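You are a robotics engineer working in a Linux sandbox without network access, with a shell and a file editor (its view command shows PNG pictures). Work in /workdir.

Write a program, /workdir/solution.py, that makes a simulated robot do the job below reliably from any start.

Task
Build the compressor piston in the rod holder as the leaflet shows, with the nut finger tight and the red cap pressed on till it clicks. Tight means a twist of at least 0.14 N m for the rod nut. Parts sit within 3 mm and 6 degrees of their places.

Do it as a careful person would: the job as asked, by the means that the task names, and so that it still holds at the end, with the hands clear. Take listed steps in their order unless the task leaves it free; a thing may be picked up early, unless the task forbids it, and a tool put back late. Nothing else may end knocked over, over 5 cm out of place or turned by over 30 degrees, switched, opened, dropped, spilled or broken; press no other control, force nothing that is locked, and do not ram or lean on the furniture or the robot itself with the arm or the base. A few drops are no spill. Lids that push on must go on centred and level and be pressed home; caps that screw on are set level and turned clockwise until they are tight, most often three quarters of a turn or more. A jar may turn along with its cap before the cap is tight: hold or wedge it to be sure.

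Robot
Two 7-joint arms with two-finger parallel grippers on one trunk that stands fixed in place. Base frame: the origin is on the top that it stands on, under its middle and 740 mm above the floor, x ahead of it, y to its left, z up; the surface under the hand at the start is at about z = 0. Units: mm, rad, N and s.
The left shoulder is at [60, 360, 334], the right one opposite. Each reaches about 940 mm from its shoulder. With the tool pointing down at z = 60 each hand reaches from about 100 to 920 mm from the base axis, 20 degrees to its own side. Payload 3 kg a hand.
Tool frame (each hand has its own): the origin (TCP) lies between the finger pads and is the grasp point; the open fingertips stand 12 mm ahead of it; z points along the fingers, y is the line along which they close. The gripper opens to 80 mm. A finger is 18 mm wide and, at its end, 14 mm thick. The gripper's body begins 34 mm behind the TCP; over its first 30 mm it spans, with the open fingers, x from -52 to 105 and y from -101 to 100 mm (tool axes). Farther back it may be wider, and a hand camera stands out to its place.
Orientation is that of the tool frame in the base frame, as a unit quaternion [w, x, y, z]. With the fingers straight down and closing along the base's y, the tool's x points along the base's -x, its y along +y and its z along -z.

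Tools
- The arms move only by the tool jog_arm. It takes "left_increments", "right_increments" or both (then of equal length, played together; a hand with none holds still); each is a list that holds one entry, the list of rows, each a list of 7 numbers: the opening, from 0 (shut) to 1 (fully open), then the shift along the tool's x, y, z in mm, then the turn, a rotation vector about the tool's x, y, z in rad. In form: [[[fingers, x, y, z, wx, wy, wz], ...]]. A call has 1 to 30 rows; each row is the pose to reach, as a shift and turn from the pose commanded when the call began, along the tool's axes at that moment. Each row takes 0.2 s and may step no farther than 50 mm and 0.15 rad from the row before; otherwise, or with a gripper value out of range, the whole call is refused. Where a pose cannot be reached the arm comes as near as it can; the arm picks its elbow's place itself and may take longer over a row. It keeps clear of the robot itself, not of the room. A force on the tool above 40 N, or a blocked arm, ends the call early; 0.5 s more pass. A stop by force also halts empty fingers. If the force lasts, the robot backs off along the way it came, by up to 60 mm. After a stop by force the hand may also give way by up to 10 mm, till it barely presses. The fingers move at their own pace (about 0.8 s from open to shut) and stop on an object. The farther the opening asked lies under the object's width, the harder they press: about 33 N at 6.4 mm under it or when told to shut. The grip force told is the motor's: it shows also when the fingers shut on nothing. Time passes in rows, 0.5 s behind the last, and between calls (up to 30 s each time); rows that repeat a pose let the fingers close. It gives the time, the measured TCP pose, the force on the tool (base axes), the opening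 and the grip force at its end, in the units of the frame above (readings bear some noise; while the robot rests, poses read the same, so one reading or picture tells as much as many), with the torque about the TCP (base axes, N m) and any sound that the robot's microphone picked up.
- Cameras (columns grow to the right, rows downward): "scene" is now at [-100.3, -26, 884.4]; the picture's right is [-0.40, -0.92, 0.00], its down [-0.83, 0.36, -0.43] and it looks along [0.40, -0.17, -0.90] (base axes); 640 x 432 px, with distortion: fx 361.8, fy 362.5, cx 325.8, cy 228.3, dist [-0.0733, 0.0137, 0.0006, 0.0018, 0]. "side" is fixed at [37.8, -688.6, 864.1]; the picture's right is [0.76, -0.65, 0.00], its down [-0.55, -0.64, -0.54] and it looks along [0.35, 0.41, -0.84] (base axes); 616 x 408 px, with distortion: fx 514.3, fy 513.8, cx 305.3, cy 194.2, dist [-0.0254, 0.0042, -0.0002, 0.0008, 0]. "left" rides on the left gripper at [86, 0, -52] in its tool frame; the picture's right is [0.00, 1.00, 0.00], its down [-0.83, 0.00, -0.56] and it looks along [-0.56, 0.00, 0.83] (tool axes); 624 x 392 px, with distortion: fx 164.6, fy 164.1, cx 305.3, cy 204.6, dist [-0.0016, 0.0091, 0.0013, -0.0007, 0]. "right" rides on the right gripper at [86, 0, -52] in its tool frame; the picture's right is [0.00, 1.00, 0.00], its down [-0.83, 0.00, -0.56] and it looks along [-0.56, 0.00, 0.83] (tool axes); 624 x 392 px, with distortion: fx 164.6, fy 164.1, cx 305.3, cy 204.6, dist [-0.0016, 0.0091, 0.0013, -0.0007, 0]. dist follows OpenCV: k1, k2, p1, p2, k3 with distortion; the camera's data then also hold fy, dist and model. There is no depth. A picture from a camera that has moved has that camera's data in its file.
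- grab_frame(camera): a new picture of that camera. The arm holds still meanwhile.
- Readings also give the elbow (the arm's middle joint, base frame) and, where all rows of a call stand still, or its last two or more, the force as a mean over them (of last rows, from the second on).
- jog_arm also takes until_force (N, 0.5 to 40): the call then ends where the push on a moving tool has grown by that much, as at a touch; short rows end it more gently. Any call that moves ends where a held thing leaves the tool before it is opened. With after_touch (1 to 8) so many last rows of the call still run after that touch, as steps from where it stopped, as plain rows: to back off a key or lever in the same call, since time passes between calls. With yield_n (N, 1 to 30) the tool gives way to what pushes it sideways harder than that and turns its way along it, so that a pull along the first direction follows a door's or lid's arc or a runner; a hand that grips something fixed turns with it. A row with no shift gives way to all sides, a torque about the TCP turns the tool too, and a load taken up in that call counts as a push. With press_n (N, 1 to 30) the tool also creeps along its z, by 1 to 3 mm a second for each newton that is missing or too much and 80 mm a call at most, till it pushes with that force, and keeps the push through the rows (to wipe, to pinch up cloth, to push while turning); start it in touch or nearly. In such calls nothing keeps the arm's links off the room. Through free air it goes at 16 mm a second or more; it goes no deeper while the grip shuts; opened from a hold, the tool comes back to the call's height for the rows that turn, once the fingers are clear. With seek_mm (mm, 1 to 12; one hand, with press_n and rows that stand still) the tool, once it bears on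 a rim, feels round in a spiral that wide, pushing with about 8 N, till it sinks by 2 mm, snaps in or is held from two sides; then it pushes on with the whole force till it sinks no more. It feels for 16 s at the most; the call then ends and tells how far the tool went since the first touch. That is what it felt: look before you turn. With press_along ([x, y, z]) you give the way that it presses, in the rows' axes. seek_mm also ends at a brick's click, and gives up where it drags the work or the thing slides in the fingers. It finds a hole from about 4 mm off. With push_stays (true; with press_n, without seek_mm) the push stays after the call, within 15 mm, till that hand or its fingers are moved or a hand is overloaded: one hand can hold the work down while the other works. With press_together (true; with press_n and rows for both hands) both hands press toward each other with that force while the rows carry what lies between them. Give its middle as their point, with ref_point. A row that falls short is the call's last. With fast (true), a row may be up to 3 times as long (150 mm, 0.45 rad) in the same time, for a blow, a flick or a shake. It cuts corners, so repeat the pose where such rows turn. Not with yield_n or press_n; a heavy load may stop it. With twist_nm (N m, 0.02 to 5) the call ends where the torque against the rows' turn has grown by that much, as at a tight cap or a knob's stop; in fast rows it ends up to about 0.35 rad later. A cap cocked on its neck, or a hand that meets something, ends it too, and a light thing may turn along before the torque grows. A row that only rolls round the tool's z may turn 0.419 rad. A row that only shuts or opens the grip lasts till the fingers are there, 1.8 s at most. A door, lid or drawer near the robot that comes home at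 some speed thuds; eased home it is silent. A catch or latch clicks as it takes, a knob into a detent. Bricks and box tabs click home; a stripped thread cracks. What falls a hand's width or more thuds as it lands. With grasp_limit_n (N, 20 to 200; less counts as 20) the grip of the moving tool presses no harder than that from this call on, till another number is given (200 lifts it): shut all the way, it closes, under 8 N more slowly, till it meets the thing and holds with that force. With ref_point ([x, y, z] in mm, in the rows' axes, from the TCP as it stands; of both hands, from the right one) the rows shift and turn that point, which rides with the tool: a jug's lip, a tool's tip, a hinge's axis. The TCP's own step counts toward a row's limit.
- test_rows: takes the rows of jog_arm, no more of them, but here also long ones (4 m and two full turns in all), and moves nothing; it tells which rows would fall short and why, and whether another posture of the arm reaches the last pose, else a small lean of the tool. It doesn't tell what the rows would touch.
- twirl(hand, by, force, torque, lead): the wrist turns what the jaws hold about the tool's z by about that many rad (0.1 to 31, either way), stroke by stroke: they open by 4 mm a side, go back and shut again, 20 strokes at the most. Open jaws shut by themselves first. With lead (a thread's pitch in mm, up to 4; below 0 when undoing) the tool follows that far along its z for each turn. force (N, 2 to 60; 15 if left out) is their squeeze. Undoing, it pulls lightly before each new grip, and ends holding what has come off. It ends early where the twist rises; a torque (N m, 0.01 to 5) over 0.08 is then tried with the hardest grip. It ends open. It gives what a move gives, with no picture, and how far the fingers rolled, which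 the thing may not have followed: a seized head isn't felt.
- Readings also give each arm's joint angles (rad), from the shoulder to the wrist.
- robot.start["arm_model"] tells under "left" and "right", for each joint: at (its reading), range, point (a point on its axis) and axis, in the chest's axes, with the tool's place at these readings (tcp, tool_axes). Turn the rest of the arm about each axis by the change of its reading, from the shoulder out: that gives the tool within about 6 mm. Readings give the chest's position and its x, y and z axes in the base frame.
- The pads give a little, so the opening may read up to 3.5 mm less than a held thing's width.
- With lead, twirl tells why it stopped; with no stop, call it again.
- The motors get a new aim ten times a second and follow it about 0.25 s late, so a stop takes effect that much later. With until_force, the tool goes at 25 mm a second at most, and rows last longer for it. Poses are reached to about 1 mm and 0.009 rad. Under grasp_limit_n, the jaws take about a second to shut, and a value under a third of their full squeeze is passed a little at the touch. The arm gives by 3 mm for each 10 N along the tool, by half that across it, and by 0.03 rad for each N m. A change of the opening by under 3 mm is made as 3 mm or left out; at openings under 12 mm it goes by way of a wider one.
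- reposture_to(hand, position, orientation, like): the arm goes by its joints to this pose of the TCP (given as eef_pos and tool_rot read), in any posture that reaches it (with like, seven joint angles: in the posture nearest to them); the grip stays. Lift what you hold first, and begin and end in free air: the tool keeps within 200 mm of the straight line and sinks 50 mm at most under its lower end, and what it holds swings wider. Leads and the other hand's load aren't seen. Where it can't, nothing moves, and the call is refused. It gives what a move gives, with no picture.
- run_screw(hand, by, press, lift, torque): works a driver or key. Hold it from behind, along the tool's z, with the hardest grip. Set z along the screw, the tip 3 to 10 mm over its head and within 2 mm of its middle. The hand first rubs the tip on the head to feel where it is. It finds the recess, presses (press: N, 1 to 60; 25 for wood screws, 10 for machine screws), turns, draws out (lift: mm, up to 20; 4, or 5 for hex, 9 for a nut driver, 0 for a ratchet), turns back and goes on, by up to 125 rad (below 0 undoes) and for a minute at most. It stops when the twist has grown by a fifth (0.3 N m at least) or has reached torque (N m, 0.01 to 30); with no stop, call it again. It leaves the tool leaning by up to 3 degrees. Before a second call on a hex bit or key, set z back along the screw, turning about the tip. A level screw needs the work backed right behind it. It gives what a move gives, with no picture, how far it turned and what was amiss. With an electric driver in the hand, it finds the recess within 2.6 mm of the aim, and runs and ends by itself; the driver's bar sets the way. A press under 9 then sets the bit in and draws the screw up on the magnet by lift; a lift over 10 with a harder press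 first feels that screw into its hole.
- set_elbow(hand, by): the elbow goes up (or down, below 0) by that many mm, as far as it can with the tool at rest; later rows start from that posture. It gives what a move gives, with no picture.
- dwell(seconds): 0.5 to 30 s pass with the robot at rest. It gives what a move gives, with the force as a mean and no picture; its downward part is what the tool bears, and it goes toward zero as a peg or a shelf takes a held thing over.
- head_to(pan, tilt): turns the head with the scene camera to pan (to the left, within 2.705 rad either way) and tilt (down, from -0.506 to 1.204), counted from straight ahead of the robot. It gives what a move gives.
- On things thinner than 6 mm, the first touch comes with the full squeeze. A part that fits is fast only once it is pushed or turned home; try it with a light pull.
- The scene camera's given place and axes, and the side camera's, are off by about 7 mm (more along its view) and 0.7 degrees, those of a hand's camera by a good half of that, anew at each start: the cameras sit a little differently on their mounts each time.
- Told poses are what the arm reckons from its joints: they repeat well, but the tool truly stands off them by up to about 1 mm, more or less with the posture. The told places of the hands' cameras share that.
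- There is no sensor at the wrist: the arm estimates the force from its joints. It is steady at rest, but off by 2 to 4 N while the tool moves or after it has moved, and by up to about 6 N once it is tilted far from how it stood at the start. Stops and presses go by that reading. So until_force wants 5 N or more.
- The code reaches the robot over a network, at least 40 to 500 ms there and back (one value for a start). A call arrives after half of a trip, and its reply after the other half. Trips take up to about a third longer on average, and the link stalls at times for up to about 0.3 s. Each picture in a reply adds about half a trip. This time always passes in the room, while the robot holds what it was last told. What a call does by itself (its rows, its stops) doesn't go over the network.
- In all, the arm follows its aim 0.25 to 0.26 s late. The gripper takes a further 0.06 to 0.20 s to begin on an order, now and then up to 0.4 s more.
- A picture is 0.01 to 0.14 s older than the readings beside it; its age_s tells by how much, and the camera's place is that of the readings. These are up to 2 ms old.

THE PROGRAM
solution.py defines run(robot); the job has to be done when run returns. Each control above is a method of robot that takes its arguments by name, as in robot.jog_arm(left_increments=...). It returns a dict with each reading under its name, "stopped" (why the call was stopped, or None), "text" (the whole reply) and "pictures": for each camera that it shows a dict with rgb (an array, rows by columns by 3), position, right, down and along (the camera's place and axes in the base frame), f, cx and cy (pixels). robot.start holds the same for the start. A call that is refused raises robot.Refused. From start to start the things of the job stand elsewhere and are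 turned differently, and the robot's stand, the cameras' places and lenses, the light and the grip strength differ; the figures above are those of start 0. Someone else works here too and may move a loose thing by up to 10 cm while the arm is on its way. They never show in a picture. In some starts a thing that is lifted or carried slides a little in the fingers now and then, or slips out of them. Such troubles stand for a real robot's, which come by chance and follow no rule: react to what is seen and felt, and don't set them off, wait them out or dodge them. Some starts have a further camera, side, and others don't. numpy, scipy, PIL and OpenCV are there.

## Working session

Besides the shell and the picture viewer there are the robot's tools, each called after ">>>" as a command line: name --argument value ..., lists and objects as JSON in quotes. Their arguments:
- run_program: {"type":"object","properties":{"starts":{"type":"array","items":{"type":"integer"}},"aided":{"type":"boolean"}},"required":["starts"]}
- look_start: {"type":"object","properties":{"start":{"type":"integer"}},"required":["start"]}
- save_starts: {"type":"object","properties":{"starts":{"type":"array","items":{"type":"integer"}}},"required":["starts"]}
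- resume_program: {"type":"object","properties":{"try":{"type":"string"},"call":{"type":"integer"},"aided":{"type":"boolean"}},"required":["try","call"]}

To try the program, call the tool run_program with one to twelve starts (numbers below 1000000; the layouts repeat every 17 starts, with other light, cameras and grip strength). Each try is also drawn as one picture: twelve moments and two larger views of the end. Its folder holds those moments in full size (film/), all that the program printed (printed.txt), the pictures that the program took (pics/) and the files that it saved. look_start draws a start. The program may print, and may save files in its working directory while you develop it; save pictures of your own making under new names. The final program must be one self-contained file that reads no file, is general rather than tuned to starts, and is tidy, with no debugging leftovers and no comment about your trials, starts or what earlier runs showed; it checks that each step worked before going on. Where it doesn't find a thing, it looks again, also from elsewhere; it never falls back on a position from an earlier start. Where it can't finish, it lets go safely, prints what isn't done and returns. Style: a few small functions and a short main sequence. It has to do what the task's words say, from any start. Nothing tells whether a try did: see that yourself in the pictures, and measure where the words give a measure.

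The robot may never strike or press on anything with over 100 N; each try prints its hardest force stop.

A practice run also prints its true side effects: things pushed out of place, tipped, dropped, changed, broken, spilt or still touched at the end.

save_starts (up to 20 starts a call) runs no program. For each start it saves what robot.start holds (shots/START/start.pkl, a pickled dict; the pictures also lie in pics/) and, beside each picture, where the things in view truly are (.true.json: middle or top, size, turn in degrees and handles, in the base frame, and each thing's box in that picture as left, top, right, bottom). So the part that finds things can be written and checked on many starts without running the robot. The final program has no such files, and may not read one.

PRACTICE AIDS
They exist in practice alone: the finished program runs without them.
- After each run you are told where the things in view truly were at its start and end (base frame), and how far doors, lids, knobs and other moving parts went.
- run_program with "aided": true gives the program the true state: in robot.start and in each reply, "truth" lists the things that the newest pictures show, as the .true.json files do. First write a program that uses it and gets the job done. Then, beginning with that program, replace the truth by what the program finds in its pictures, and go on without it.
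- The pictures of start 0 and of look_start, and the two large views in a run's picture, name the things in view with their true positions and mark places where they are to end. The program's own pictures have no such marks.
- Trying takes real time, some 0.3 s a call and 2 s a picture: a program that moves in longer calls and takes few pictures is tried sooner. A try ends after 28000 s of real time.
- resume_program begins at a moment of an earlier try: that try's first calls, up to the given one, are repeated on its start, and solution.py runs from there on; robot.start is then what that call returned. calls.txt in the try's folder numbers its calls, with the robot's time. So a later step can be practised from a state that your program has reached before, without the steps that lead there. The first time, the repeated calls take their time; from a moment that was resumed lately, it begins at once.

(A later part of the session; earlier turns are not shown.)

```bash
cd /workdir && cat dev/s2_vision.py
```

```text
# ---------------------------------------------------------------- the things

# A shape is a list of upright prisms, each solid or a hole. With 40 sides a prism is a cylinder.
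Prism = namedtuple('Prism', 'bottom top length width sides x solid', defaults=(4, 0, True))


def disc(bottom, top, diameter, x=0, solid=True):
    return Prism(bottom, top, diameter, diameter, 40, x, solid)


def plate(flange, height, step, holes=False):
    bores = [disc(0, height, size, x, False) for size, x in ((12.8, 0), (7.2, -17), (7.2, 17))]
    return [disc(0, flange, 54), disc(flange, height, step), *bores[:3 if holes else 1]]


SHAPES = {
    'holder': [Prism(0, 8.5, 109, 60), Prism(8.5, 44, 60, 52), Prism(42, 44, 20.5, 15.6, solid=False),
               Prism(10, 42, 16.5, 11.6, solid=False)],
    'rack': [Prism(0, 9.5, 164, 63.5, x=52.3), disc(9.5, 36, 32), disc(9.5, 36, 17, solid=False),
             disc(9.5, 17, 13.7, 50), disc(9.5, 17, 13.7, 80), disc(9.5, 18, 17, 112)],
    'rod': [Prism(0, 35, 16, 11), disc(35, 63, 16), disc(63, 70, 30), disc(70, 185, 12)],
    'bottom plate': plate(8, 20, 46),
    'ring carrier': plate(5, 13.5, 42),
    'band carrier': plate(5, 17, 46, True),
    'top plate': plate(10, 10, 54, True)[:1] + plate(10, 10, 54, True)[2:],
    'rider band': [disc(0, 12, 56), disc(0, 12, 47, solid=False)],
    'scraper ring': [disc(0, 8, 56), disc(0, 8, 43.5, solid=False)],
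    'sealing ring': [disc(0, 8, 56), disc(0, 8, 43.5, solid=False)],
    'dowel pin': [disc(0.8, 20.4, 5.8)],
    'washer': [disc(0, 4, 23.5), disc(0, 4, 13, solid=False)],
    'nut': [Prism(0, 12, 19, 19, 6), disc(0, 12, 12, solid=False)],
    'cap': [disc(0, 12.3, 19), disc(12.3, 14, 16.5), disc(0, 9, 12, solid=False)],
}
SYMMETRY = {'band carrier': np.pi, 'top plate': np.pi, 'nut': np.pi / 3}  # parts whose yaw matters
ONE_WAY_UP = ('rod', 'bottom plate', 'ring carrier', 'band carrier', 'cap')


def height_of(kind):
    return max(p.top for p in SHAPES[kind])


def size_of(kind):
    return max(height_of(kind), SHAPES[kind][0].length)


def assembly(members):
    """One shape from parts given as kind, x and z; what comes later in the list fills the holes of what came before."""
    return [p._replace(x=p.x + x, bottom=p.bottom + z, top=p.top + z) for kind, x, z in members for p in SHAPES[kind]]


def is_inside(shape, points):
    filled = np.zeros(points.shape[:-1], bool)
    for p in shape:
        flat = (points[..., :2] - [p.x, 0]) / [p.length / 2, p.width / 2]
        reach = (flat @ heading(np.arange(p.sides) * 2 * np.pi / p.sides)).max(-1)
        within = (reach < (0.99 if p.solid else 1.01)) & (points[..., 2] > p.bottom) & (points[..., 2] < p.top)
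        filled = filled | within if p.solid else filled & ~within
    return filled


def visible_edges(shape, eye):
    """Short pieces of the edges and outlines that can be seen from a point, in the shape's own frame."""
    pieces = []
    for p in shape:
        angles = (np.arange(p.sides + 1) - 0.5) * 2 * np.pi / p.sides
        rim = [p.x, 0] + heading(angles).T / np.cos(np.pi / p.sides) * [p.length / 2, p.width / 2]
        levels = (p.bottom, p.top) if p.solid or p.bottom == 0 else (p.top,)
        lines = [(np.r_[a, z], np.r_[b, z]) for z in levels for a, b in zip(rim, rim[1:])]
        if p.sides == 40 and p.length < 28:
            lines = lines[::2 if p.length > 9 else 4]
        if p.solid:
            bearings = np.angle((rim - eye[:2]) @ [1, 1j] / (([p.x, 0] - eye[:2]) @ [1, 1j]))
            lines += [(np.r_[c, p.bottom], np.r_[c, p.top]) for c in rim[[bearings.argmin(), bearings.argmax()]]]
        for a, b in lines:
            ends = np.linspace(a, b, int(np.linalg.norm(b - a) / 5) + 2)
            pieces += zip(ends, ends[1:])
    pieces = np.array(pieces)
    middles = pieces.mean(1, keepdims=True)
    rays = (eye - middles) / np.linalg.norm(eye - middles, axis=-1, keepdims=True)
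    return pieces[~is_inside(shape, middles + rays * np.geomspace(0.6, 150, 24)[:, None]).any(1)]


def placed(points, where):
    """Points of a shape that is at `where`: its foot's x, y and z, its yaw, and its pitch toward that yaw."""
    return points @ (turn(2, where[3]) @ turn(1, where[4])).T + where[:3]


def resting(kind, place, yaw, pitch):
    """Where a part is whose middle is over a place and whose lowest point is on the table."""
    lowest = min(z * np.cos(pitch) - p.length / 2 * abs(np.sin(pitch)) for p in SHAPES[kind] for z in p[:2])
    return np.r_[place[:2] - heading(yaw) * np.sin(pitch) * height_of(kind) / 2, -lowest, yaw, pitch]


# ---------------------------------------------------------------- seeing

def sample(image, pixels):
    """An image's values at pixels given as column + i row; zero outside it."""
    flat = pixels.reshape(len(pixels), -1)
    values = cv2.remap(image, flat.real.astype(np.float32), flat.imag.astype(np.float32), cv2.INTER_LINEAR)
    return values.reshape(pixels.shape + image.shape[2:])


def ramp(values, low, high):
    return np.clip((values - low) / (high - low), 0, 1)


def colour_masks(colours):
    """How well each pixel matches the bare table, the fixtures and each kind of part."""
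    light, warm, green = np.moveaxis(colours, -1, 0).astype(np.float32)
    usual = cv2.medianBlur(np.uint8(np.clip(128 + 100 * light, 0, 255)), 71) / np.float32(100) - 1.28
    light = light - np.clip(usual, -0.35, 0.25)
    bare = 1 - ramp(np.linalg.norm([light / 0.35, warm / 0.25, green / 0.15], axis=0), 0.45, 1)
    grey = (1 - bare) * ramp(warm, 0.6, 0.45) * ramp(np.abs(green), 0.1, 0.06)
    yellow = ramp(warm, 0.3, 0.55) * ramp(green, 0.02, 0.08)
    return dict.fromkeys(SHAPES, grey) | {
        'bare': bare, 'grey': grey, 'rod': grey * ramp(warm, 0.03, 0.2), 'nut': yellow, 'scraper ring': yellow,
        'holder': ramp(green, 0.06, 0.14) * ramp(warm, 0.45, 0.3),
        'cream': ramp(light, 0, 0.2) * ramp(warm, 0.12, 0.22) * ramp(warm, 0.75, 0.6),
        'cap': ramp(green, -0.12, -0.22),
        'rider band': ramp(warm, 0.2, 0.35) * ramp(green, 0.03, -0.02) * ramp(light, 0.2, 0),
        'sealing ring': ramp(light, -0.15, -0.4) * ramp(warm, 0.3, 0.2)}


class Picture:
    def __init__(self, data, mount):
        """`mount` is the camera's shift and turn from where it is told to be; it may be refined later."""
        self.data, self.mount = data, mount
        self.origin = np.array(data['position'], float)
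        self.axes = np.array([data['right'], data['down'], data['along']], float)
        rgb = cv2.GaussianBlur(data['rgb'].astype(np.float32), (0, 0), 0.6)
        slopes = cv2.Scharr(rgb, -1, 1, 0, scale=1 / 32) + 1j * cv2.Scharr(rgb, -1, 0, 1, scale=1 / 32)
        edges = (slopes ** 2).sum(-1)
        edges /= cv2.dilate(np.abs(edges), np.ones((3, 3))) + 15
        self.edges = np.dstack([edges.real, edges.imag])
        colours = np.log(rgb + 8) @ np.float32([[1 / 3, 1, -0.5], [1 / 3, 0, 1], [1 / 3, -1, -0.5]])
        table = colours[..., 1] < np.percentile(colours[..., 1], 40)
        self.colours = colours - np.median(colours[table], 0)  # light, warm and green, compared with the table
        self.clear = np.ones(rgb.shape[:2], np.float32)

    def seen_from(self, pose):
        """The same picture in a level frame that stands at the tool and shares its yaw."""
        other = copy(self)
        other.origin, other.axes = (self.origin - pose[:3]) @ turn(2, pose[3]), self.axes @ turn(2, pose[3])
        return other

    def only(self, kind):
        """The same picture with only those edges that border on this part's colour."""
        other = copy(self)
        other.edges = self.edges * cv2.dilate(colour_masks(self.colours)[kind], np.ones((5, 5)))[..., None]
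        return other

    def past(self, bodies):
        """An image that is one where the table can be seen past the fingers and these bodies, given by their corners."""
        clear = self.clear.copy()
        for corners in bodies:
            pixels = self.project(corners)
            cv2.fillConvexPoly(clear, cv2.convexHull(np.int32(np.c_[pixels.real, pixels.imag])), 0)
        return cv2.erode(clear, np.ones((5, 5)))[..., None].repeat(3, -1)

    def project(self, points, mount=None):
        mount = self.mount if mount is None else mount
        seen = ((points - self.origin) @ self.axes.T - mount[:3]) @ Rotation.from_rotvec(mount[3:]).as_matrix()
        spot = (seen[..., 0] + 1j * seen[..., 1]) / np.maximum(seen[..., 2], 1)
        k1, k2, p1, p2, k3 = self.data.get('dist', np.zeros(5))
        r2, skew = np.minimum(np.abs(spot) ** 2, 6), p2 + 1j * p1
        spot = spot * (1 + r2 * (k1 + r2 * (k2 + r2 * k3))) + 2 * r2 * skew + spot ** 2 * np.conj(skew)
        column = self.data['cx'] + self.data['f'] * spot.real
        return column + 1j * (self.data['cy'] + self.data.get('fy', self.data['f']) * spot.imag)

    def edges_of(self, shape, where):
        return visible_edges(shape, (self.origin - where[:3]) @ turn(2, where[3]) @ turn(1, where[4]))

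    def match(self, pieces, span):
        """Slide these edges by up to `span` pixels to where the picture shows them, then each one on its own.

        Gives the pixels found, the directions across them, their strengths, and the strengths before the own slides.
        """
        ends = self.project(pieces)
        spots, across = ends.mean(1)[:, None], 1j * np.exp(1j * np.angle(np.diff(ends)))

        def strength(pixels):
            return (sample(self.edges, pixels) @ [1, 1j] * np.conj(across) ** 2).real

        steps = np.arange(-span, span + 1)
        shifts = (steps + 1j * steps[:, None]).ravel()
        spots = spots + shifts[strength(spots + shifts).sum(0).argmax()]
        profile = strength(spots + across * np.arange(-2, 3))
        peak = (profile[:, 1:4] * [0.8, 1, 0.8]).argmax(1)
        before, top, after = (profile[np.arange(len(peak)), peak + k] for k in range(3))
        offset = peak - 1 + np.clip((after - before) / np.maximum(4 * top - 2 * before - 2 * after, 0.01), -1, 1)
        return spots[:, 0] + across[:, 0] * offset, across[:, 0], np.clip(top, 0, 1), profile[:, 2]


Fit = namedtuple('Fit', 'where share score')


def judge(pictures, shape, where, span=0):
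    """How well the pictures show a shape there: the share of its edges seen, and those seen less those missed."""
    seen = np.concatenate([p.match(placed(p.edges_of(shape, where), where), span)[3] for p in pictures]).clip(0, 1)
    return Fit(where, seen.mean(), (seen - 0.3).sum())


def fit(pictures, shape, guess, spread, span, mount_spread=np.zeros(6)):
    """Move a shape from a guess till its edges lie on those in the pictures; may also refine the camera's mount."""
    mount = pictures[0].mount
    start, spread = np.r_[guess, mount], np.r_[spread, mount_spread]
    scale, steps = np.diag(spread)[spread > 0], np.zeros((spread > 0).sum())
    where = start[:5]
    for slide in (span, min(span, 2), 0, 0):
        edges = [p.edges_of(shape, where) for p in pictures]
        found = [p.match(placed(e, where), slide) for p, e in zip(pictures, edges)]

        def misfit(steps):
            state = start + steps @ scale
            errors = [((p.project(placed(e.mean(1), state), state[5:]) - spots) / across).real * strength / 0.4
                      for p, e, (spots, across, strength, _) in zip(pictures, edges, found)]
            return np.concatenate(errors + [steps])

        steps = least_squares(misfit, steps, loss='soft_l1', xtol=1e-3).x
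        where, mount[:] = np.split(start + steps @ scale, [5])
    return judge(pictures, shape, where)


def locate(pictures, kind, guess, span):
    """Fit a level part near a guess, whatever its yaw."""
    shape, spread = SHAPES[kind], [10, 10, 0, 0.2 * (kind in SYMMETRY), 0]
    best = fit(pictures, shape, guess, spread, span)
    if kind in SYMMETRY:
        turned = [judge(pictures, shape, best.where + [0, 0, 0, a, 0]) for a in np.arange(0, SYMMETRY[kind], 0.13)]
        best = fit(pictures, shape, max(turned, key=lambda f: f.score).where, spread, 1)
    return best


def locate_rod(pictures, place):
    """Fit the rod near a place, however it may have fallen; it is so shiny that its silhouette tells more than its edges."""
    stations = [(z, 8 if z < 63 else 6) for z in range(3, 185, 7)] + [(66.5, 15)] * 3
    points = np.array([[[(0, side * (radius + out), z - 92) for side in (-1, 1)] for z, radius in stations]
                       + [[(0, 0, side * (92 + out)) for side in (-1, 1)]] * 2 for out in (-2.5, 3.5)])
    masks = [np.dstack([m['rod'], m['rod'] * (1 - m['cream'])]) for m in (colour_masks(p.colours) for p in pictures)]

    def misfit(states):
        spots = np.einsum('nij,abcj->nabci', turn(2, states[3]) @ turn(1, states[4]), points) + states[:3].T[:, None, None, None]
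        seen = np.mean([sample(mask, picture.project(spots)) for picture, mask in zip(pictures, masks)], 0)
        sunk = np.maximum(92 * np.abs(np.cos(states[4])) - states[2], 0)
        return (seen[:, 1] - seen[:, 0]).max(-2).min(-1).mean(-1) + sunk / 100

    def best(middle, spread):
        return differential_evolution(misfit, np.c_[middle - spread, middle + spread], popsize=40, maxiter=120, tol=0.002, seed=0,
                                      polish=False, vectorized=True, updating='deferred')

    rough = [best(np.r_[place, 45, yaw, np.pi / 2], np.r_[70, 70, 35, 0.4, 0.85]) for yaw in np.arange(8) * np.pi / 4]
    rough.sort(key=lambda result: result.fun)
    result = min((best(result.x, np.r_[20, 20, 8, 0.08, 0.15]) for result in rough[:2]), key=lambda result: result.fun)
    return Fit(np.r_[placed(np.array([0, 0, -92]), result.x), result.x[3:]], -result.fun, -result.fun)


def streak_scores(picture, streaks, ends):
    """How well a picture's dark streaks match pins with these ends, and whether those are in view."""
    pixels = picture.project(ends)
    middle, along = pixels.mean(1, keepdims=True), np.diff(pixels)
    mm = np.exp(1j * np.angle(along)) * picture.data['f'] / ((ends[:, :1] - picture.origin) @ picture.axes[2])
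    inside = sample(streaks, middle + (along + 2 * mm) * [-0.5, -0.17, 0.17, 0.5] * (np.abs(along) < 12 * np.abs(mm))
                    + along * [-0.42, -0.14, 0.14, 0.42] * (np.abs(along) >= 12 * np.abs(mm)))
    outside = sample(streaks, middle + along * [-0.5, 0.5, -0.3, -0.3, 0.3, 0.3] + 7 * mm * [-1, 1, 1j, -1j, 1j, -1j])
    return inside.min(1) - np.sort(outside)[:, -2:].mean(1), sample(picture.clear, pixels).min(1)


def locate_pin(pictures, place):
    """Find a pin as a short dark streak in a wide area round a place: standing or lying, on the table or on a fixture."""
    brush = cv2.getStructuringElement(cv2.MORPH_ELLIPSE, (15, 15))
    streaks = [ramp(cv2.GaussianBlur(cv2.morphologyEx(p.colours[..., 0].copy(), cv2.MORPH_BLACKHAT, brush), (0, 0), 1.3), 0.08, 0.35)
               * (1 - colour_masks(p.colours)['holder']) for p in pictures]
    shifts, best = np.c_[np.mgrid[-60:61, -60:61].reshape(2, -1).T, np.zeros(121 * 121)], (-np.inf, None)
    for z, (yaw, pitch) in product((0, 5, 9.5), [(0, 0)] + [(yaw, np.pi / 2) for yaw in np.arange(16) * np.pi / 16]):
        where = resting('dowel pin', place, yaw, pitch) + [0, 0, z, 0, 0]
        ends = shifts[:, None] + placed(np.array([(0, 0, 0.8), (0, 0, 20.4)]), where)
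        scores, seen = np.swapaxes([streak_scores(*pair, ends) for pair in zip(pictures, streaks)], 0, 1)
        score = (scores * seen).sum(0) / np.maximum(seen.sum(0), 2.3)
        if score.max() > best[0]:
            best = score.max(), where + np.r_[shifts[score.argmax()], 0, 0]
    found = fit(pictures, SHAPES['dowel pin'], best[1], [1, 1, 0, 0.1, 0], 1)
    return Fit(found.where, best[0], found.share)


def locate_stray(pictures, kind, place):
    """Fit a part near a place, however it may have come to rest; level stances are the likelier ones."""
    if kind == 'rod':
        return locate_rod(pictures, place)
    if kind == 'dowel pin':
        return locate_pin(pictures, place)
    pictures, shape, fits = [picture.only(kind) for picture in pictures], SHAPES[kind], []
    span = 10 + int(size_of(kind) / 5)
    for step in range(11 if kind in ONE_WAY_UP else 6):
        pitch, level = step * np.pi / 10, step % 5 == 0
        guesses = [resting(kind, place, yaw, pitch) for yaw in np.arange(0, 2 * np.pi, 0.3)]
        guess = max(guesses, key=lambda where: judge(pictures[:2], shape, where, span).score)
        found = fit(pictures, shape, guess, [20, 20, 8, 0.3, 0.2 * (not level)], span)
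        if level or abs(wrap(found.where[4], np.pi)) > 0.13:
            fits.append((found.score * (1 + 0.1 * level), found))
    where = max(fits, key=lambda pair: pair[0])[1].where
    on_table = resting(kind, place, *where[3:])[2]
    where[2] = on_table if where[2] < on_table + 3.5 else where[2]
    return fit(pictures, shape, where, [3, 3, 0, 0.05, 0], 2)


class Plan:
    """The table from above, blended from several pictures, in cells of 2 mm; what the bodies hide is left out."""

    def __init__(self, pictures, middle, bodies=()):
        self.grid = np.stack(np.meshgrid(np.arange(0, 680, 2), middle + np.arange(-620, 620, 2), 6, indexing='ij'), -1)[:, :, 0]
        total, weights = 0, 1e-9
        for picture in pictures:
            pixels = picture.project(self.grid)
            weight = sample(picture.past(bodies), pixels)
            weight /= 1 + (np.linalg.norm(self.grid[..., :2] - picture.origin[:2], axis=-1, keepdims=True) / 100) ** 4
            total, weights = total + weight * sample(picture.colours, pixels), weights + weight
        self.colours = total / weights
        self.masks = colour_masks(self.colours)

    def score(self, mask, inside, outside):
        """For each cell, how well the mask fills one footprint round it and bare table another."""
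        filled, bare = (cv2.filter2D(self.masks[name], -1, np.float32(kernel / kernel.sum()), borderType=cv2.BORDER_CONSTANT)
                        for name, kernel in ((mask, inside), ('bare', outside)))
        return filled * bare

    def peaks(self, score, least):
        peaks = (score == cv2.dilate(score, np.ones((17, 17)))) & (score > least)
        return [self.grid[i, j, :2] for i, j in np.argwhere(peaks)[np.argsort(-score[peaks])]]

    def rounds(self, mask, hole, radius):
        """The places of all round things of this colour and size, best first."""
        r = np.hypot(*np.mgrid[-50:51:2, -50:51:2])
        return self.peaks(self.score(mask, (r >= hole) & (r <= radius), (r < hole - 8) * 3 | (np.abs(r - radius - 10) < 5)), 0.7)

    def changes(self, earlier, kind):
        """The places at which something of this part's colour has turned up since an earlier plan, best first."""
        near = np.ones((3, 3))
        beyond = np.maximum(self.colours - cv2.dilate(earlier.colours, near), cv2.erode(earlier.colours, near) - self.colours)
        changed = ramp((beyond / [0.35, 0.25, 0.15]).max(-1), 0.25, 0.7) * self.masks[kind]
        return self.peaks(cv2.GaussianBlur(changed, (0, 0), min(size_of(kind) / 5, 16)), 0.03)

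    def oblong(self, mask, length, width, yaws, open_behind=False):
        """The best place and yaw for a rectangle of this colour, and its score."""
        reach, best = int(length / 4 + 20), (0, None)
        cells = np.moveaxis(np.mgrid[-reach:reach + 1, -reach:reach + 1], 0, -1) * 2.0
        for yaw in yaws:
            along, across = np.moveaxis(cells @ turn(2, yaw)[:2, :2], -1, 0)
            beyond = np.maximum(np.abs(along) - length / 2, np.abs(across) - width / 2)
            score = self.score(mask, beyond < 0, (beyond > 2) & (beyond < 16) & (across < (0 if open_behind else width)))
            if score.max() > best[0]:
                best = score.max(), np.r_[self.grid.reshape(-1, 3)[score.argmax(), :2], 0, yaw, 0]
        return best


def plate_face(pictures, place):
    """Whether a plate has dowel holes, how light it is, and its place and yaw."""
    angles = np.arange(36) * np.pi / 18
    circle = np.c_[heading(angles).T, np.zeros(36)]
    middles = np.r_[place, 14] + np.c_[np.mgrid[-13:14, -13:14].reshape(2, -1).T, np.zeros(27 * 27)]
    holes, lights = [], []
    for picture in pictures:
        pixels = picture.project(np.r_[place, 14] + 45 * circle)
        if sample(np.ones_like(picture.colours), pixels).min() == 1:
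            bore = middles[sample(picture.colours, picture.project(middles[:, None] + 4 * circle))[..., 0].mean(1).argmin()]
            light = sample(picture.colours, picture.project(bore + 17 * circle))[:, 0]
            holes.append(np.median(light) - np.maximum(light[:18], light[18:]))
            lights.append(np.median(light))
    holes = np.max(holes + [np.zeros(18)], 0)
    return holes.max() > 0.16, np.mean(lights or [1]), np.r_[place, 0, angles[holes.argmax()], 0]
```

```bash
cd /workdir && cat dev/s3_motion.py
```

```text
# ---------------------------------------------------------------- the arm

SHOULDERS = {'left': np.array([60.0, 360, 334]), 'right': np.array([60.0, -360, 334])}
SIGNS = {'left': np.array([-1, 1, -1, 1, -1, 1, -1]), 'right': np.ones(7)}
LINKS = np.array([(0, 0, 0), (0, 0, 0), (0, 0, 316), (82.5, 0, 0), (-82.5, 0, 384), (0, 0, 0), (-88, 0, 207)])
LOWEST = np.array([-2.862, -1.727, -2.862, 0.45, -2.862, -0.575, -3.647])
HIGHEST = np.array([2.862, 1.727, 2.862, 3.036, 2.862, 3.124, 2.076])
HOME = np.array([0.2, -0.35, 0, 2.2, 0, 1.3, -0.2])
BALLS = np.array(  # the right arm as spheres: link, x, y, z, radius; the left one is its mirror image
    [(0, 0, 0, -290, 80), (0, 0, 0, -200, 65), (0, 0, -20, -130, 60), (0, 0, -60, -60, 58), (0, 0, -65, 0, 62),
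     (1, 0, 65, 0, 62), (1, 0, 55, 70, 58), (1, 0, 0, 140, 60), (2, 0, 0, -100, 60), (2, 40, 35, -45, 58),
     (2, 82.5, 55, 0, 58), (3, 0, -55, 0, 58), (3, -45, -35, 50, 58), (3, -82.5, 0, 110, 60), (4, 0, 0, -220, 60),
     (4, 0, 45, -160, 45), (4, 0, 80, -110, 36), (4, 0, 85, -60, 36), (4, 0, 75, 0, 54), (5, 0, 0, 0, 54),
     (5, -45, 0, 0, 50), (5, -88, 0, -35, 48), (5, -88, 0, 25, 47), (6, 0, 0, -140, 46), (6, -42, -42, -140, 30),
     (6, -42, 42, -140, 30), (6, 0, 0, -105, 34), (6, -40, 0, -66, 21), (6, 92, 0, -64, 21)]
    + [(6, x, y, z, r) for y in range(-81, 82, 27) for x, z, r in ((0, -56, 26), (-14, -92, 24), (14, -92, 24))])
MAST = np.c_[np.linspace((10, 0, 0), (-100, 0, 885), 12), np.full(12, 60)]
WALL = Block(1000, 0, 450, 0, 0, 300, 2000)
CARRY = 255  # height of the tool from which a held part clears the rod


def frames(side, joints):
    """Origin and axes of each link; the last is the tool."""
    joints = joints * SIGNS[side]
    origin, axes, found = SHOULDERS[side], np.eye(3), []
    for k, link in enumerate(LINKS):
        origin = origin + axes @ link
        axes = axes @ turn(1 if k % 2 else 2, joints[..., k])
        found.append((origin, axes))
    return found


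def spheres(side, joints, balls):
    links, mirror = frames(side, joints), [1, SIGNS[side][0], 1]
    return np.stack([links[int(b[0])][0] + links[int(b[0])][1] @ (b[1:4] * mirror) for b in balls], -2)


def follow(side, joints, paths):
    """The joint angles with which the arm follows each path, and by how much it falls short."""
    joints, trail, short = np.tile(joints, (len(paths), 1)), [], 0
    for poses in np.swapaxes(paths, 0, 1):
        for _ in range(2):
            links = frames(side, joints)
            tool, axes = links[-1]
            twist = Rotation.from_matrix(attitude(poses[:, 3], poses[:, 4]) @ axes.transpose(0, 2, 1)).as_rotvec()
            error = np.c_[(poses[:, :3] - tool) / 300, twist]
            pivots = [a[:, :, 1 if k % 2 else 2] * SIGNS[side][k] for k, (_, a) in enumerate(links)]
            jacobian = np.stack([np.c_[np.cross(a, tool - o) / 300, a] for a, (o, _) in zip(pivots, links)], -1)
            weights = np.linalg.solve(jacobian @ jacobian.transpose(0, 2, 1) + 1e-4 * np.eye(6), error[..., None])
            joints = joints + np.clip((weights * jacobian).sum(1), -0.5, 0.5)
        trail.append(joints)
        short = np.maximum(short, np.linalg.norm(error, axis=1))
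    return np.stack(trail, 1), short


class Arm:
    def __init__(self, robot, side):
        self.robot, self.side, self.opening, self.pose = robot, side, 80.0, np.zeros(5)
        self.other, self.way_in, self.bumps, self.sounds = 'left' if side == 'right' else 'right', None, [], ''
        self.mount, self.holder = np.zeros(6), None  # its camera's true seat, and the holder's place by its reckoning
        self.read(robot.start)

    def read(self, reply, trust=1.0):
        """Take in a reply, and draw the pose believed to be commanded toward the measured one."""
        self.reply = reply
        self.position = np.array(reply[self.side + '_eef_pos'])
        self.axes = Rotation.from_quat(np.roll(reply[self.side + '_tool_rot'], -1)).as_matrix()
        self.joints = np.array(reply[self.side + '_joint angles'])
        self.width = reply[self.side + '_gripper_width']
        self.sounds += reply.get('heard') or ''
        if trust < 1:
            place, axes = self.pose[:3], attitude(*self.pose[3:])
            twist = Rotation.from_matrix(self.axes @ axes.T).as_rotvec()
            self.aim = place + trust * (self.position - place), Rotation.from_rotvec(trust * twist).as_matrix() @ axes
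        else:
            yaw = self.pose[3] + wrap(np.arctan2(-self.axes[0, 1], self.axes[1, 1]) - self.pose[3])
            lean = np.arctan2(-self.axes[:2, 2] @ heading(yaw), -self.axes[2, 2])
            self.pose, self.aim = np.r_[self.position, yaw, lean], (self.position, self.axes)

    def look(self):
        picture = Picture(self.robot.grab_frame(camera=self.side)['pictures'][self.side], self.mount)
        rows, columns = np.ogrid[:len(picture.clear), :picture.clear.shape[1]]
        rows, columns = rows - picture.data['cy'], columns - picture.data['cx']
        picture.clear[(rows > 50) & (np.abs(columns) < 0.6 * rows)] = 0  # the fingers, when they are shut
        return picture

    def path(self, corners, step, swing):
        """Poses from corner to corner, on arcs round the shoulder; works on many routes at once."""
        corners, shoulder = np.array(corners, float), SHOULDERS[self.side][:2]
        x, y = np.moveaxis(corners[..., :2] - shoulder, -1, 0)
        corners[..., 0], corners[..., 1] = np.hypot(x, y), np.unwrap(np.arctan2(y, x))
        legs = []
        for a, b in zip(np.moveaxis(corners, -2, 0), np.moveaxis(corners, -2, 0)[1:]):
            change = np.moveaxis(b - a, -1, 0)
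            length = np.linalg.norm([change[0], change[1] * np.maximum(a, b)[..., 0], change[2]], axis=0)
            count = int(max(length.max() / step, np.hypot(*change[3:]).max() / swing)) + 1
            legs.append(np.linspace(a, b, count + 1, axis=-2)[..., 1:, :])
        poses = np.concatenate(legs, -2)
        poses[..., :2] = shoulder + poses[..., :1] * np.moveaxis(heading(poses[..., 1]), 0, -1)
        return poses

    def rows(self, poses):
        place, axes = self.aim
        turns = Rotation.from_matrix(axes.T @ attitude(poses[:, 3], poses[:, 4])).as_rotvec()
        rows = np.c_[np.full(len(poses), self.opening / 80), (poses[:, :3] - place) @ axes, turns]
        return {self.side + '_increments': [rows.tolist()]}

    def move(self, *corners, step=40, **options):
        """Go through these poses; tell why the arm stopped before the last, or None."""
        poses = self.path([self.pose, *corners], step, 0.125)
        poses = np.r_[poses, poses[-1:]]
        for part in np.array_split(poses, len(poses) // 24 + 1):
            reply = self.robot.jog_arm(**self.rows(part), **options)
            self.pose = part[-1]
            short = np.linalg.norm(reply[self.side + '_eef_pos'] - self.pose[:3]) > 8
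            if reply['stopped'] or short:
                self.read(reply)
                return reply['stopped'] or 'it fell short'
            self.read(reply, 0.3)
        return None

    def go(self, *corners, watch=False, **options):
        """Go through these poses or fail; with `watch`, later routes shun the pose at which the arm meets something."""
        stop = self.move(*corners, **options)
        if stop and watch and 'left the tool' not in stop:
            self.bumps.append(self.pose)
        if stop:
            raise Trouble('the arm stopped: ' + stop)

    def grip(self, opening):
        self.opening = opening
        self.move(self.pose)

    def rise(self, z=CARRY, step=40):
        if self.pose[2] < z - 1:
            self.go(at_height(self.pose, z), step=step)

    def touch_down(self, pose, near, depth, force=8):
        """Go down through a pose till the tool bears, slowest from `near` over it; tell how high over it that was."""
        heights = np.r_[near:near - 14:-1, near - 14:-depth:-2.5]
        self.move(*(pose + [0, 0, z, 0, 0] for z in heights[heights > -depth]), step=6, until_force=force)
        return self.position[2] - pose[2]

    def balls(self):
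        fingers = [(6, x, side * (self.opening / 2 + 7), z, 8) for side in (-1, 1) for x in (-4, 4) for z in (6, -15)]
        return np.r_[BALLS, fingers]

    def hand_fits(self, routes, blocks):
        """For each route, whether the hand has room at all its corners."""
        hand = self.balls()[self.balls()[:, 0] == 6]
        centres = routes[..., None, :3] + hand[:, 1:4] @ attitude(routes[..., 3], routes[..., 4]).swapaxes(-1, -2)
        return (room_at(centres, blocks) - hand[:, 4]).min((1, 2)) > 3

    def strain(self, routes, blocks):
        """How near each route comes to the joints' limits, the robot and the room; infinite if it is barred."""
        paths = self.path(routes, 70, 0.25)
        joints, short = follow(self.side, self.joints, paths)
        slack = np.minimum(joints - LOWEST, HIGHEST - joints).min(-1)
        cost = np.full(len(routes), np.inf)
        bumps = np.zeros(len(routes))
        for bump in self.bumps:
            apart = np.concatenate([paths[..., :3] - bump[:3], wrap(paths[..., 3:] - bump[3:]) * [80, 300]], -1)
            bumps += np.linalg.norm(apart, axis=-1).min(1) < 45
        able = (short < 0.08) & (slack.min(1) > 0.02) & (bumps < 2)
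        if not able.any():
            return cost
        joints, slack, balls = joints[able], slack[able], self.balls()
        centres, radii = spheres(self.side, joints, balls), balls[:, 4]
        padded = radii + 8 * (balls[:, 0] < 6)  # the arm's links are less well known than the hand
        room = (room_at(centres[:, :, 8:], blocks) - padded[8:]).min((1, 2))
        others = np.c_[spheres(self.other, np.array(self.reply[self.other + '_joint angles']), BALLS), BALLS[:, 4]]
        fixed = np.r_[MAST, others[:12]]
        gaps = [(np.linalg.norm(centres[:, :, 8:] - b[:3], axis=-1) - radii[8:] - b[3]).min((1, 2)) for b in fixed]
        gaps += [(np.linalg.norm(centres[:, :, 18:] - centres[:, :, k:k + 1], axis=-1) - radii[18:] - radii[k]).min((1, 2))
                 for k in range(8)]
        robot = np.min(gaps + [centres[:, :, 8:21, 2].min((1, 2)) - 100], 0)
        least = slack.min(1)
        lack = np.maximum(0, [2 - room / 12, 1 - robot / 50, 1 - least / 0.4, 1.5 - least / 0.05, 1 - slack[:, -1] / 0.7])
        travel = np.abs(np.diff(joints, axis=1)).sum((1, 2)) + 2 * np.abs(joints[:, -1, 2])
        cost[able] = np.where((room > 3) & (robot > 10), (lack ** 2).sum(0) + 0.03 * travel + 2 * bumps[able], np.inf)
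        return cost

    def reaches(self, route):
        poses = self.path(route, 70, 0.25)
        poses = poses[np.unique(np.linspace(0, len(poses) - 1, 30).round().astype(int))]
        return 'every row is in reach' in self.robot.test_rows(**self.rows(poses))['text']

    def go_home(self):
        """Unwind the arm, high over the table."""
        outward = self.pose[:2] - SHOULDERS[self.side][:2]
        inward = outward * min(0, 560 / np.linalg.norm(outward) - 1)
        self.move(at_height(self.pose, max(self.pose[2], 400)) + np.r_[inward, 0, 0, 0])
        place, axes = frames(self.side, HOME)[-1]
        orientation = np.roll(Rotation.from_matrix(axes).as_quat(), 1)
        with suppress(self.robot.Refused):
            self.read(self.robot.reposture_to(hand=self.side, position=place.tolist(), orientation=orientation.tolist(),
                                              like=HOME.tolist()))

    def choose(self, routes, blocks, penalties=0.0, limit=np.inf):
        """The best of these routes from where the tool is; None if all are barred."""
        routes = np.array([[self.pose, *route] for route in routes])
        cost = self.strain(routes, blocks) + penalties
        return next((routes[k, 1:] for k in np.argsort(cost)[:6] if cost[k] < limit and self.reaches(routes[k])), None)

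    def crossings(self, route):
        """The ways over the table to a route's start: turning left or right; low, high, or coming in from outside."""
        swing = wrap(route[0, 3] - self.pose[3])
        outward = route[0, :2] - SHOULDERS[self.side][:2]
        for way in (swing, swing - np.copysign(2 * np.pi, swing)):
            goals = route + [0, 0, 0, self.pose[3] + way - route[0, 3], 0]
            for z, out in ((CARRY, 0), (CARRY + 100, 0), (CARRY, 140)):
                ends = np.array([self.pose, goals[0] + np.r_[outward * out / np.linalg.norm(outward), 0, 0, 0]])
                yield [*at_height(ends, np.maximum(ends[:, 2], z)), *goals]

    def leave(self):
        """Go up to the carrying height, the way that the tool came down."""
        way_in, self.way_in = self.way_in, None
        if way_in is not None and self.pose[2] < 95:
            self.go(at_height(self.pose, max(self.pose[2], way_in[2, 2])), np.r_[way_in[1, :3], self.pose[3:]])
        self.rise()

    def approach(self, choices, blocks, penalties=0.0):
        """Cross over to the first pose of the best of these routes, and return that route."""
        self.leave()
        choices, penalties = np.array(choices), penalties + np.zeros(len(choices))
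        best = sorted(np.flatnonzero(self.hand_fits(choices, blocks)), key=lambda k: penalties[k])[:240]
        for limit in (3, np.inf) if best else ():
            ways = [way for choice in choices[best] for way in self.crossings(choice)]
            route = self.choose(ways, blocks, np.repeat(penalties[best] - penalties[best[0]], 6), limit)
            if route is not None:
                self.way_in = route
                self.go(*route[:3], watch=True)
                return route[2:]
            if limit < np.inf:
                self.go_home()
        raise NoWay('the hand finds no way there')

    def park(self, blocks):
        """Swing out of the way of the other arm."""
        shoulder = SHOULDERS[self.side][:2]
        outward = np.sign(shoulder[1])
        self.approach([[pose_at(shoulder + 440 * heading(outward), 430, outward * yaw)] for yaw in (0, 0.8, 1.6)], blocks)
```

```bash
cd /workdir && sed -n 1,310p dev/s4_job.py
```

```text
# ---------------------------------------------------------------- the bench

# Parts in the leaflet's order: kind, and the foot's place along the holder and its height once it is seated.
Member = namedtuple('Member', 'kind x z')
STEPS = [Member(*step) for step in (
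    ('rod', 0, 10), ('bottom plate', 0, 80), ('rider band', 0, 88), ('ring carrier', 0, 100), ('scraper ring', 0, 105),
    ('ring carrier', 0, 113.5), ('sealing ring', 0, 118.5), ('ring carrier', 0, 127), ('sealing ring', 0, 132),
    ('band carrier', 0, 140), ('rider band', 0, 145), ('dowel pin', -17, 145), ('dowel pin', 17, 145),
    ('top plate', 0, 157), ('washer', 0, 167), ('nut', 0, 171), ('cap', 0, 186))]
IN_RACK = [Member('rod', 0, 10), Member('dowel pin', 50, 10), Member('dowel pin', 80, 10), Member('washer', 112, 18)]
RINGS = ('rider band', 'scraper ring', 'sealing ring')
ROUNDS = {'rider band': (23, 28), 'scraper ring': (22, 28), 'sealing ring': (22, 28), 'nut': (5, 10), 'cap': (0, 9)}
EYE = (86, 0, -52)  # the camera in the tool frame
YAWS = np.radians(np.arange(-180, 180, 15))
Part = namedtuple('Part', 'kind where slot', defaults=(None,))


def blocks_of(shape, where):
    return [Block(*placed(np.array([p.x, 0, p.top]), where), *(
        (0, where[3], p.length / 2, p.width / 2) if p.sides == 4 else (p.length / 2,))) for p in shape if p.solid]


def lowest_of(part):
    return part.where[2] - resting(part.kind, part.where, *part.where[3:])[2]


def seat_of(member, where):
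    """Where a member is, in an assembly that stands at `where`."""
    return np.r_[placed(np.array([member.x, 0, member.z]), where), where[3:]]


class Bench:
    """What is known of the table: the fixtures, the loose parts and the parts already built in."""

    def __init__(self, arms, middle):
        self.near, self.far = arms  # the arm on the holder's side, and the one that helps where that cannot reach
        self.arm, self.middle, self.surveys = self.far, middle, 0
        self.fixed = [WALL, Block(580, 0, 270, 0, 0, 140, 2000)]  # till the leaflet is found, all the room it may take
        self.loose, self.built, self.visited = [], [], []
        self.stack = self.rack = self.leaflet = self.first_plan = None

    def stack_blocks(self):
        return blocks_of(assembly(self.built[:11] + self.built[13:]), self.stack)

    def blocks(self, stack=True):
        loose = [block for part in self.loose for block in blocks_of(SHAPES[part.kind], part.where)]
        return self.fixed + loose + self.stack_blocks() * stack

    def work_with(self, arm):
        if arm is not self.arm:
            self.arm.park(self.blocks())
            arm.read(self.arm.reply)
            self.arm = arm
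            if arm.holder is not None:
                self.stack = np.r_[arm.holder[:3], self.stack[3:]]

    def view(self, place, offset, z, yaw, lean):
        """A picture from a height and an offset beside a place, with about this yaw."""
        poses = [[pose_at(place[:2] + turn(2, a)[:2, :2] @ offset, z, a, lean, EYE)] for a in YAWS]
        self.arm.approach(poses, self.blocks(), 2 * wrap(YAWS - yaw) ** 2)
        return self.arm.look()

    def overview(self):
        """Pictures of the whole table, from other places each time."""
        x, y = ((340, 0), (300, 70), (380, -70))[self.surveys % 3]
        self.surveys += 1
        self.work_with(self.near)
        self.arm.opening = 0
        return [self.view((x, self.middle + y + side * 210), (0, 0), 430, 0, 0.35) for side in (1, 0, -1)]

    def calibrate(self, holder, pictures):
        """Learn from the empty holder how the working arm's camera sits on its mount, and where the holder is."""
        views = ((-30, 0), 170, 0, 0.72), ((30, 60), 260, -1.5, 0.72), ((-30, -40), 170, 1.5, 0.72), ((-130, 0), 160, 0, 0)
        pictures = pictures + [self.view(holder, *view) for view in views]
        found = fit(pictures, SHAPES['holder'], holder, [10, 10, 0, 0.05, 0], 14, np.repeat([4, 0.01], 3))
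        note('holder', found.where, found.share); note('mount', self.arm.mount * [1, 1, 1, 1e3, 1e3, 1e3])
        self.stack = self.arm.holder = found.where

    def survey(self):
        """Find holder, leaflet, rack and parts, and calibrate both hands."""
        for _ in range(3):
            pictures = self.overview()
            plan = Plan(pictures, self.middle)
            scores, (holder, rack, leaflet) = zip(
                plan.oblong('holder', 110, 60, np.arange(-np.pi, 0, 0.08)),
                plan.oblong('cream', 164, 63, np.arange(-np.pi, 0, 0.08)),
                plan.oblong('cream', 420, 30, np.arange(-2.1, -1, 0.03), open_behind=True))
            note('fixtures', np.array(scores, float), holder, rack, leaflet)
            if min(scores) > 0.4:
                break
        else:
            raise Trouble('holder, rack and leaflet were not all found')
        self.leaflet = placed(np.array([(x, y, z) for x in (-228, 228) for y, z in ((-12, 0), (85, 280), (205, 0))]), leaflet)
        self.fixed = [WALL, Block(*placed(np.array([0, 85, 270]), leaflet), 0, leaflet[3], 215, 105, 0.46)]
        self.fixed += blocks_of(SHAPES['holder'], holder)
        ends = [np.r_[rack[:2] - 52 * heading(yaw), 0, yaw, 0] for yaw in (rack[3], rack[3] + np.pi)]
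        self.loose = [Part('rod', seat_of(IN_RACK[0], end)) for end in ends]
        self.calibrate(holder, pictures)
        fits = [fit(pictures, SHAPES['rack'] + assembly(IN_RACK), end, [10, 10, 0, 0.05, 0], 5) for end in ends]
        note('rack', *[x for f in fits for x in f])
        self.rack = max(fits, key=lambda f: f.score).where
        self.fixed += blocks_of(SHAPES['rack'], self.rack)
        self.loose = [Part(slot.kind, seat_of(slot, self.rack), slot) for slot in IN_RACK]
        self.first_plan = self.list_parts(pictures)
        self.work_with(self.far)
        self.calibrate(self.stack, [self.view(self.stack, (0, side * 150), 430, 0, 0.35) for side in (-1, 1)])

    def list_parts(self, pictures):
        """List anew the parts that lie flat on the table, and give the plan that shows them."""
        self.loose = [part for part in self.loose if part.slot]
        tall = [corners_of(block) for block in self.blocks()[2:] if block.top > 30]
        plan, wanted = Plan(pictures, self.middle, [self.leaflet, *tall]), [step.kind for step in STEPS[len(self.built):]]
        self.loose += [Part(kind, np.r_[place, 0, 0, 0]) for kind, size in ROUNDS.items() for place in plan.rounds(kind, *size)]
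        faces = sorted((plate_face(pictures, place) for place in plan.rounds('grey', 9, 25)), key=lambda f: f[1])
        plain, holed = [w for holes, _, w in faces if not holes], [w for holes, _, w in faces[::-1] if holes]
        for places, first, rest in ((plain, 'bottom plate', 'ring carrier'), (holed, 'band carrier', 'top plate')):
            self.loose += [Part(first if first in wanted and not k else rest, where) for k, where in enumerate(places)]
        for p in self.loose: note('  loose', *p[:2])
        return plan

    def free_places(self):
        """Some places with room round them, apart from each other and handy for both arms; the best first."""
        places = np.array([(x, self.middle + y, 0) for x in range(220, 421, 20) for y in range(-380, 381, 20)])
        blocks = self.blocks() + [Block(*self.stack[:2], 1, 80)] + [Block(*s[:2], 1, 220) for s in SHOULDERS.values()]
        found = []
        for _ in range(4):
            found.append(places[np.argmax(np.minimum(room_at(places, blocks), 60) - np.abs(places[:, 1]) / 20)])
            blocks.append(Block(*found[-1][:2], 1, 5))
        return found

    def push_out(self, part):
        """Push a part that cannot be gripped where it lies into the open, with a fingertip behind it or in its hole."""
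        middle, blocks = placed(np.array([0, 0, height_of(part.kind) / 2]), part.where), self.blocks()
        middle[2] = lowest_of(part) + 2
        start = 8 if part.kind in RINGS else -min(size_of(part.kind), 54) / 2 - 14
        goal, routes, drawbacks = self.free_places()[0], [], []
        for way in np.c_[heading(YAWS[::2]).T, 0 * YAWS[::2]]:
            room = np.sqrt(room_at(middle + np.outer((10, 20, 40, 60, 90), way), blocks)).sum()
            for yaw, lean, finger in product(YAWS, (0, -0.4, 0.25, 0.5, 0.8), (-47, 47)):
                tip = (-9 * np.sign(lean), finger, 12)
                routes.append([pose_at(middle + far * way, middle[2] + up, yaw, lean, tip)
                               for far, up in ((start, 45), (start, 0), (start + 70, 0))])
                drawbacks.append(gap(middle + 55 * way, goal) / 50 - room / 5)
        for arm in (self.near, self.far):
            self.work_with(arm)
            arm.opening = 80
            with suppress(NoWay):
                _, behind, end = arm.approach(routes, blocks, drawbacks)
                arm.touch_down(behind, 10, 0.5)
                note('  push', arm.side, behind, end, arm.pose)
                arm.move(at_height(end, arm.pose[2] + 0.5), step=6, until_force=12)
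                return

    def reluctance(self, part):
        """Parts near the holder are taken first; those by the arm's base come last."""
        return gap(part.where, self.stack) + 1000 * (gap(part.where, SHOULDERS[self.near.side]) < 200)

    def inspect(self, kind, place):
        """Look at a place from three sides; gives the part of this kind that is there, if any."""
        height, away = 130 + size_of(kind), bearing(self.stack, place)
        for arm in (self.near, self.far):
            self.work_with(arm)
            pictures = []
            for angle in away + np.array([1.1, -1.1, 0, 2.1, -2.1, np.pi]):
                if len(pictures) < 3:
                    with suppress(NoWay):
                        pictures.append(self.view(place + 0.45 * height * heading(angle), (0, 0), height, arm.pose[3], 0.35))
            if len(pictures) > 1:
                found = locate_stray(pictures, kind, place)
                note('  inspect', kind, place, *found)
                return Part(kind, found.where) if found.share > 0.42 else None
        return None

    def search(self, kind):
        """Look for a part where the table has changed, where such parts lie and in the rack; at fresh places first."""
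        plan = self.list_parts(self.overview())
        changes = [Part(kind, place) for place in plan.changes(self.first_plan, kind) if place[0] > 100]
        slots = [Part(slot.kind, seat_of(slot, self.rack), slot) for slot in IN_RACK]
        guesses = [part for part in changes[:4] + self.loose + slots if part.kind == kind]
        note('  search', kind, np.array([g.where[:2] for g in guesses]), len(changes))
        unlikely = self.visited + 3 * [part.where for part in self.loose if part.kind != kind]
        for guess in sorted(guesses, key=lambda part: sum(gap(part.where, place) < 10 for place in unlikely)):
            self.visited += [guess.where] * (3 if guess.slot else 1)
            part = guess if guess.slot else self.inspect(kind, guess.where[:2])
            if part:
                return part
        raise Trouble('it is nowhere to be seen')

    def claim(self, kind, afresh):
        """Strike a part of this kind off the list; it is searched for if the list has none or is in doubt."""
        listed = [part for part in self.loose if part.kind == kind and not afresh]
        part = min(listed, key=self.reluctance) if listed else self.search(kind)
        self.loose = [other for other in self.loose if gap(other.where, part.where) > 15]
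        return part


# ---------------------------------------------------------------- the job

# How a part is taken: the tool's leans, the point of the tool that comes onto the part's axis, that point's height
# over the part's foot, the fingers' opening before and their opening with the part between them.
Hold = namedtuple('Hold', 'leans point height opening width')
STEEP, GENTLE, CORNER = (0.72, 0.82, 0.9), (0.45, 0.65, 0.85), (-8, 0, 11)
MAKESHIFT = (0, 0.25, 0.5, -0.25, -0.45)  # leans for a part that is only to be moved or set upright
HOLDS = {
    'rod': Hold((0,), (0, 0, 0), 156, 44, 11.5),
    'bottom plate': Hold(STEEP[:1], CORNER, 13, 66, 45.1),
    'ring carrier': Hold(STEEP, CORNER, 8, 66, 40.8),
    'band carrier': Hold(STEEP, CORNER, 10, 66, 45.1),
    'top plate': Hold(STEEP[:2], CORNER, 3.5, 70, 53),
    'rider band': Hold(STEEP[:2], CORNER, 4, 72, 55),
    'scraper ring': Hold(STEEP[:2], CORNER, 3, 72, 55),
    'sealing ring': Hold(STEEP[:2], CORNER, 3, 72, 55),
    'dowel pin': Hold((0, -0.25), (-3.5, 0, 9), 16.5, 20, 4.9),
    'washer': Hold(GENTLE, (-7, 0, 11), 2.6, 40, 22.5),
    'nut': Hold(GENTLE, (-6, 0, 11), 4.5, 36, 19.7),
    'cap': Hold(GENTLE, (-6, 0, 11), 5, 36, 18.1),
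}
LYING = {'rod': Hold((1.6, 1.4, 1.25), (0, 0, 4), 100, 44, 11.5), 'dowel pin': Hold((1.57,), (-12, 0, 9.5), 10.6, 20, 4.9)}
KEYED = ('rod', 'band carrier', 'top plate')  # these go in two ways round only
SOLID = ('rod', 'dowel pin', 'cap')  # all others have the rod through them
ROD_TOP = 195
RIMS = {'rod': 44, 'dowel pin': 157}  # heights of the holes that these go into
SAFE_UNDER = {'rod': 25, 'dowel pin': 5.5}  # height over its seat under which a part may be let go
AHEAD = 0.025  # the dowelled plates are set this far round, since tightening the nut drags them back
THREAD_START = 182  # height of the nut's foot before it is turned
ABOVE = 225  # height of the tool from which the empty fingers clear the rod
SHIFTS = [(*(r * heading(k * 2 * np.pi / n)), 0) for r, n in ((0, 1), (1.8, 6), (3.4, 12)) for k in range(n)]
TWISTS = [(0, 0, sign * angle) for angle in np.arange(1, 9) * 0.05 for sign in (1, -1)]
# A part in the hand: its foot in the tool frame, its yaw less the tool's, and the lean at which it is level.
Held = namedtuple('Held', 'foot yaw lean')


def slant_of(part, yaw, lean):
    """The lean at which a part would be level, once it is taken with this yaw and lean."""
    pitch = np.arctan2(np.sin(part.where[4]) * np.cos(part.where[3] - yaw), np.cos(part.where[4]))
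    return wrap(lean - pitch - 0.8, 2 * np.pi if part.kind in ONE_WAY_UP else np.pi) + 0.8


def makeshift(part):
    """A hold for a part that cannot be taken in a way that suits its seat."""
    if not part.where[4]:
        return HOLDS[part.kind]._replace(leans=MAKESHIFT)
    base = SHAPES[part.kind][0]
    depth, height = min(base.length / 2, 7), LYING[part.kind].height if part.kind in LYING else base.top / 2
    return Hold(MAKESHIFT, (depth - 9, 0, 12 - depth), height, base.length + 20, None)


def over_table(pose):
    """The same pose, raised if need be so that the fingertips clear the table."""
    return at_height(pose, max(pose[2], 1 + 12 * np.cos(pose[4]) + 9 * abs(np.sin(pose[4]))))


class Errand:
    """One part's way from the table to its seat."""

    def __init__(self, bench, step):
        self.bench, self.step, self.kind, self.hold = bench, step, step.kind, HOLDS[step.kind]
        self.held = None  # how the part sits in the fingers
        self.high = None  # how far over its seat it rests, if it is on the stack
        self.claimed = self.offered = self.tight = False  # struck off the list, brought over its seat, screwed home

    @property
    def arm(self):
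        return self.bench.arm

    @property
    def found_lying(self):
        return self.hold is LYING.get(self.kind)

    def seat(self):
        """Only a pin's seat is taken from where the stack was last seen; all other parts are centred on the holder."""
        return seat_of(self.step, self.bench.stack if self.step.x else self.arm.holder)

    def yaws_at_stack(self, sideways=False):
        """Only a pin is so near the rod that the hand has to come from one side."""
        if self.kind != 'dowel pin':
            return YAWS
        inward = self.bench.stack[3] + np.pi * (self.step.x > 0)
        return inward + (np.pi + np.linspace(-0.8, 0.8, 7) if sideways else np.array([0, -0.25, 0.25]))

    def spot(self, part, span, tolerance):
        """Measure a level part, or the rack that it stands in, from where the camera is."""
        bench = self.bench
        if part.where[4]:
            return part
        if part.slot:
            found = fit([self.arm.look()], SHAPES['rack'] + assembly([part.slot]), bench.rack, [3, 3, 0, 0.03, 0], 4)
            bench.rack = found.where
            found = found._replace(where=seat_of(part.slot, bench.rack))
        else:
            found = locate([self.arm.look()], self.kind, part.where, span)
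        note('  spot', self.kind, found.where, found.share, gap(found.where, part.where))
        if found.share < 0.25 or gap(found.where, part.where) > tolerance:
            raise Trouble('it is not where it was')
        return part._replace(where=found.where)

    def way_down(self, part, yaw, lean):
        hold = self.hold
        middle = placed(np.array([0, 0, hold.height]), part.where)
        point = np.multiply(hold.point, [min(lean / 0.45, 1) if hold.leans is MAKESHIFT else 1, 1, 1])
        grasp = over_table(pose_at(middle, middle[2], yaw, lean, point))
        return [at_height(grasp, grasp[2] + 42 if self.high is None else ABOVE), grasp]

    def options(self, part, yaws):
        """The ways to take a part, best first: an arm, a hold, and rows of yaw, lean and drawback."""
        near, far = self.bench.near, self.bench.far
        hold = LYING.get(self.kind) if part.where[4] else HOLDS[self.kind]
        if hold:
            low_on_rod = 10 < self.step.z < 100  # there the camera would meet the rod at steeper slants
            slants = hold.leans[:1] if low_on_rod else hold.leans
```

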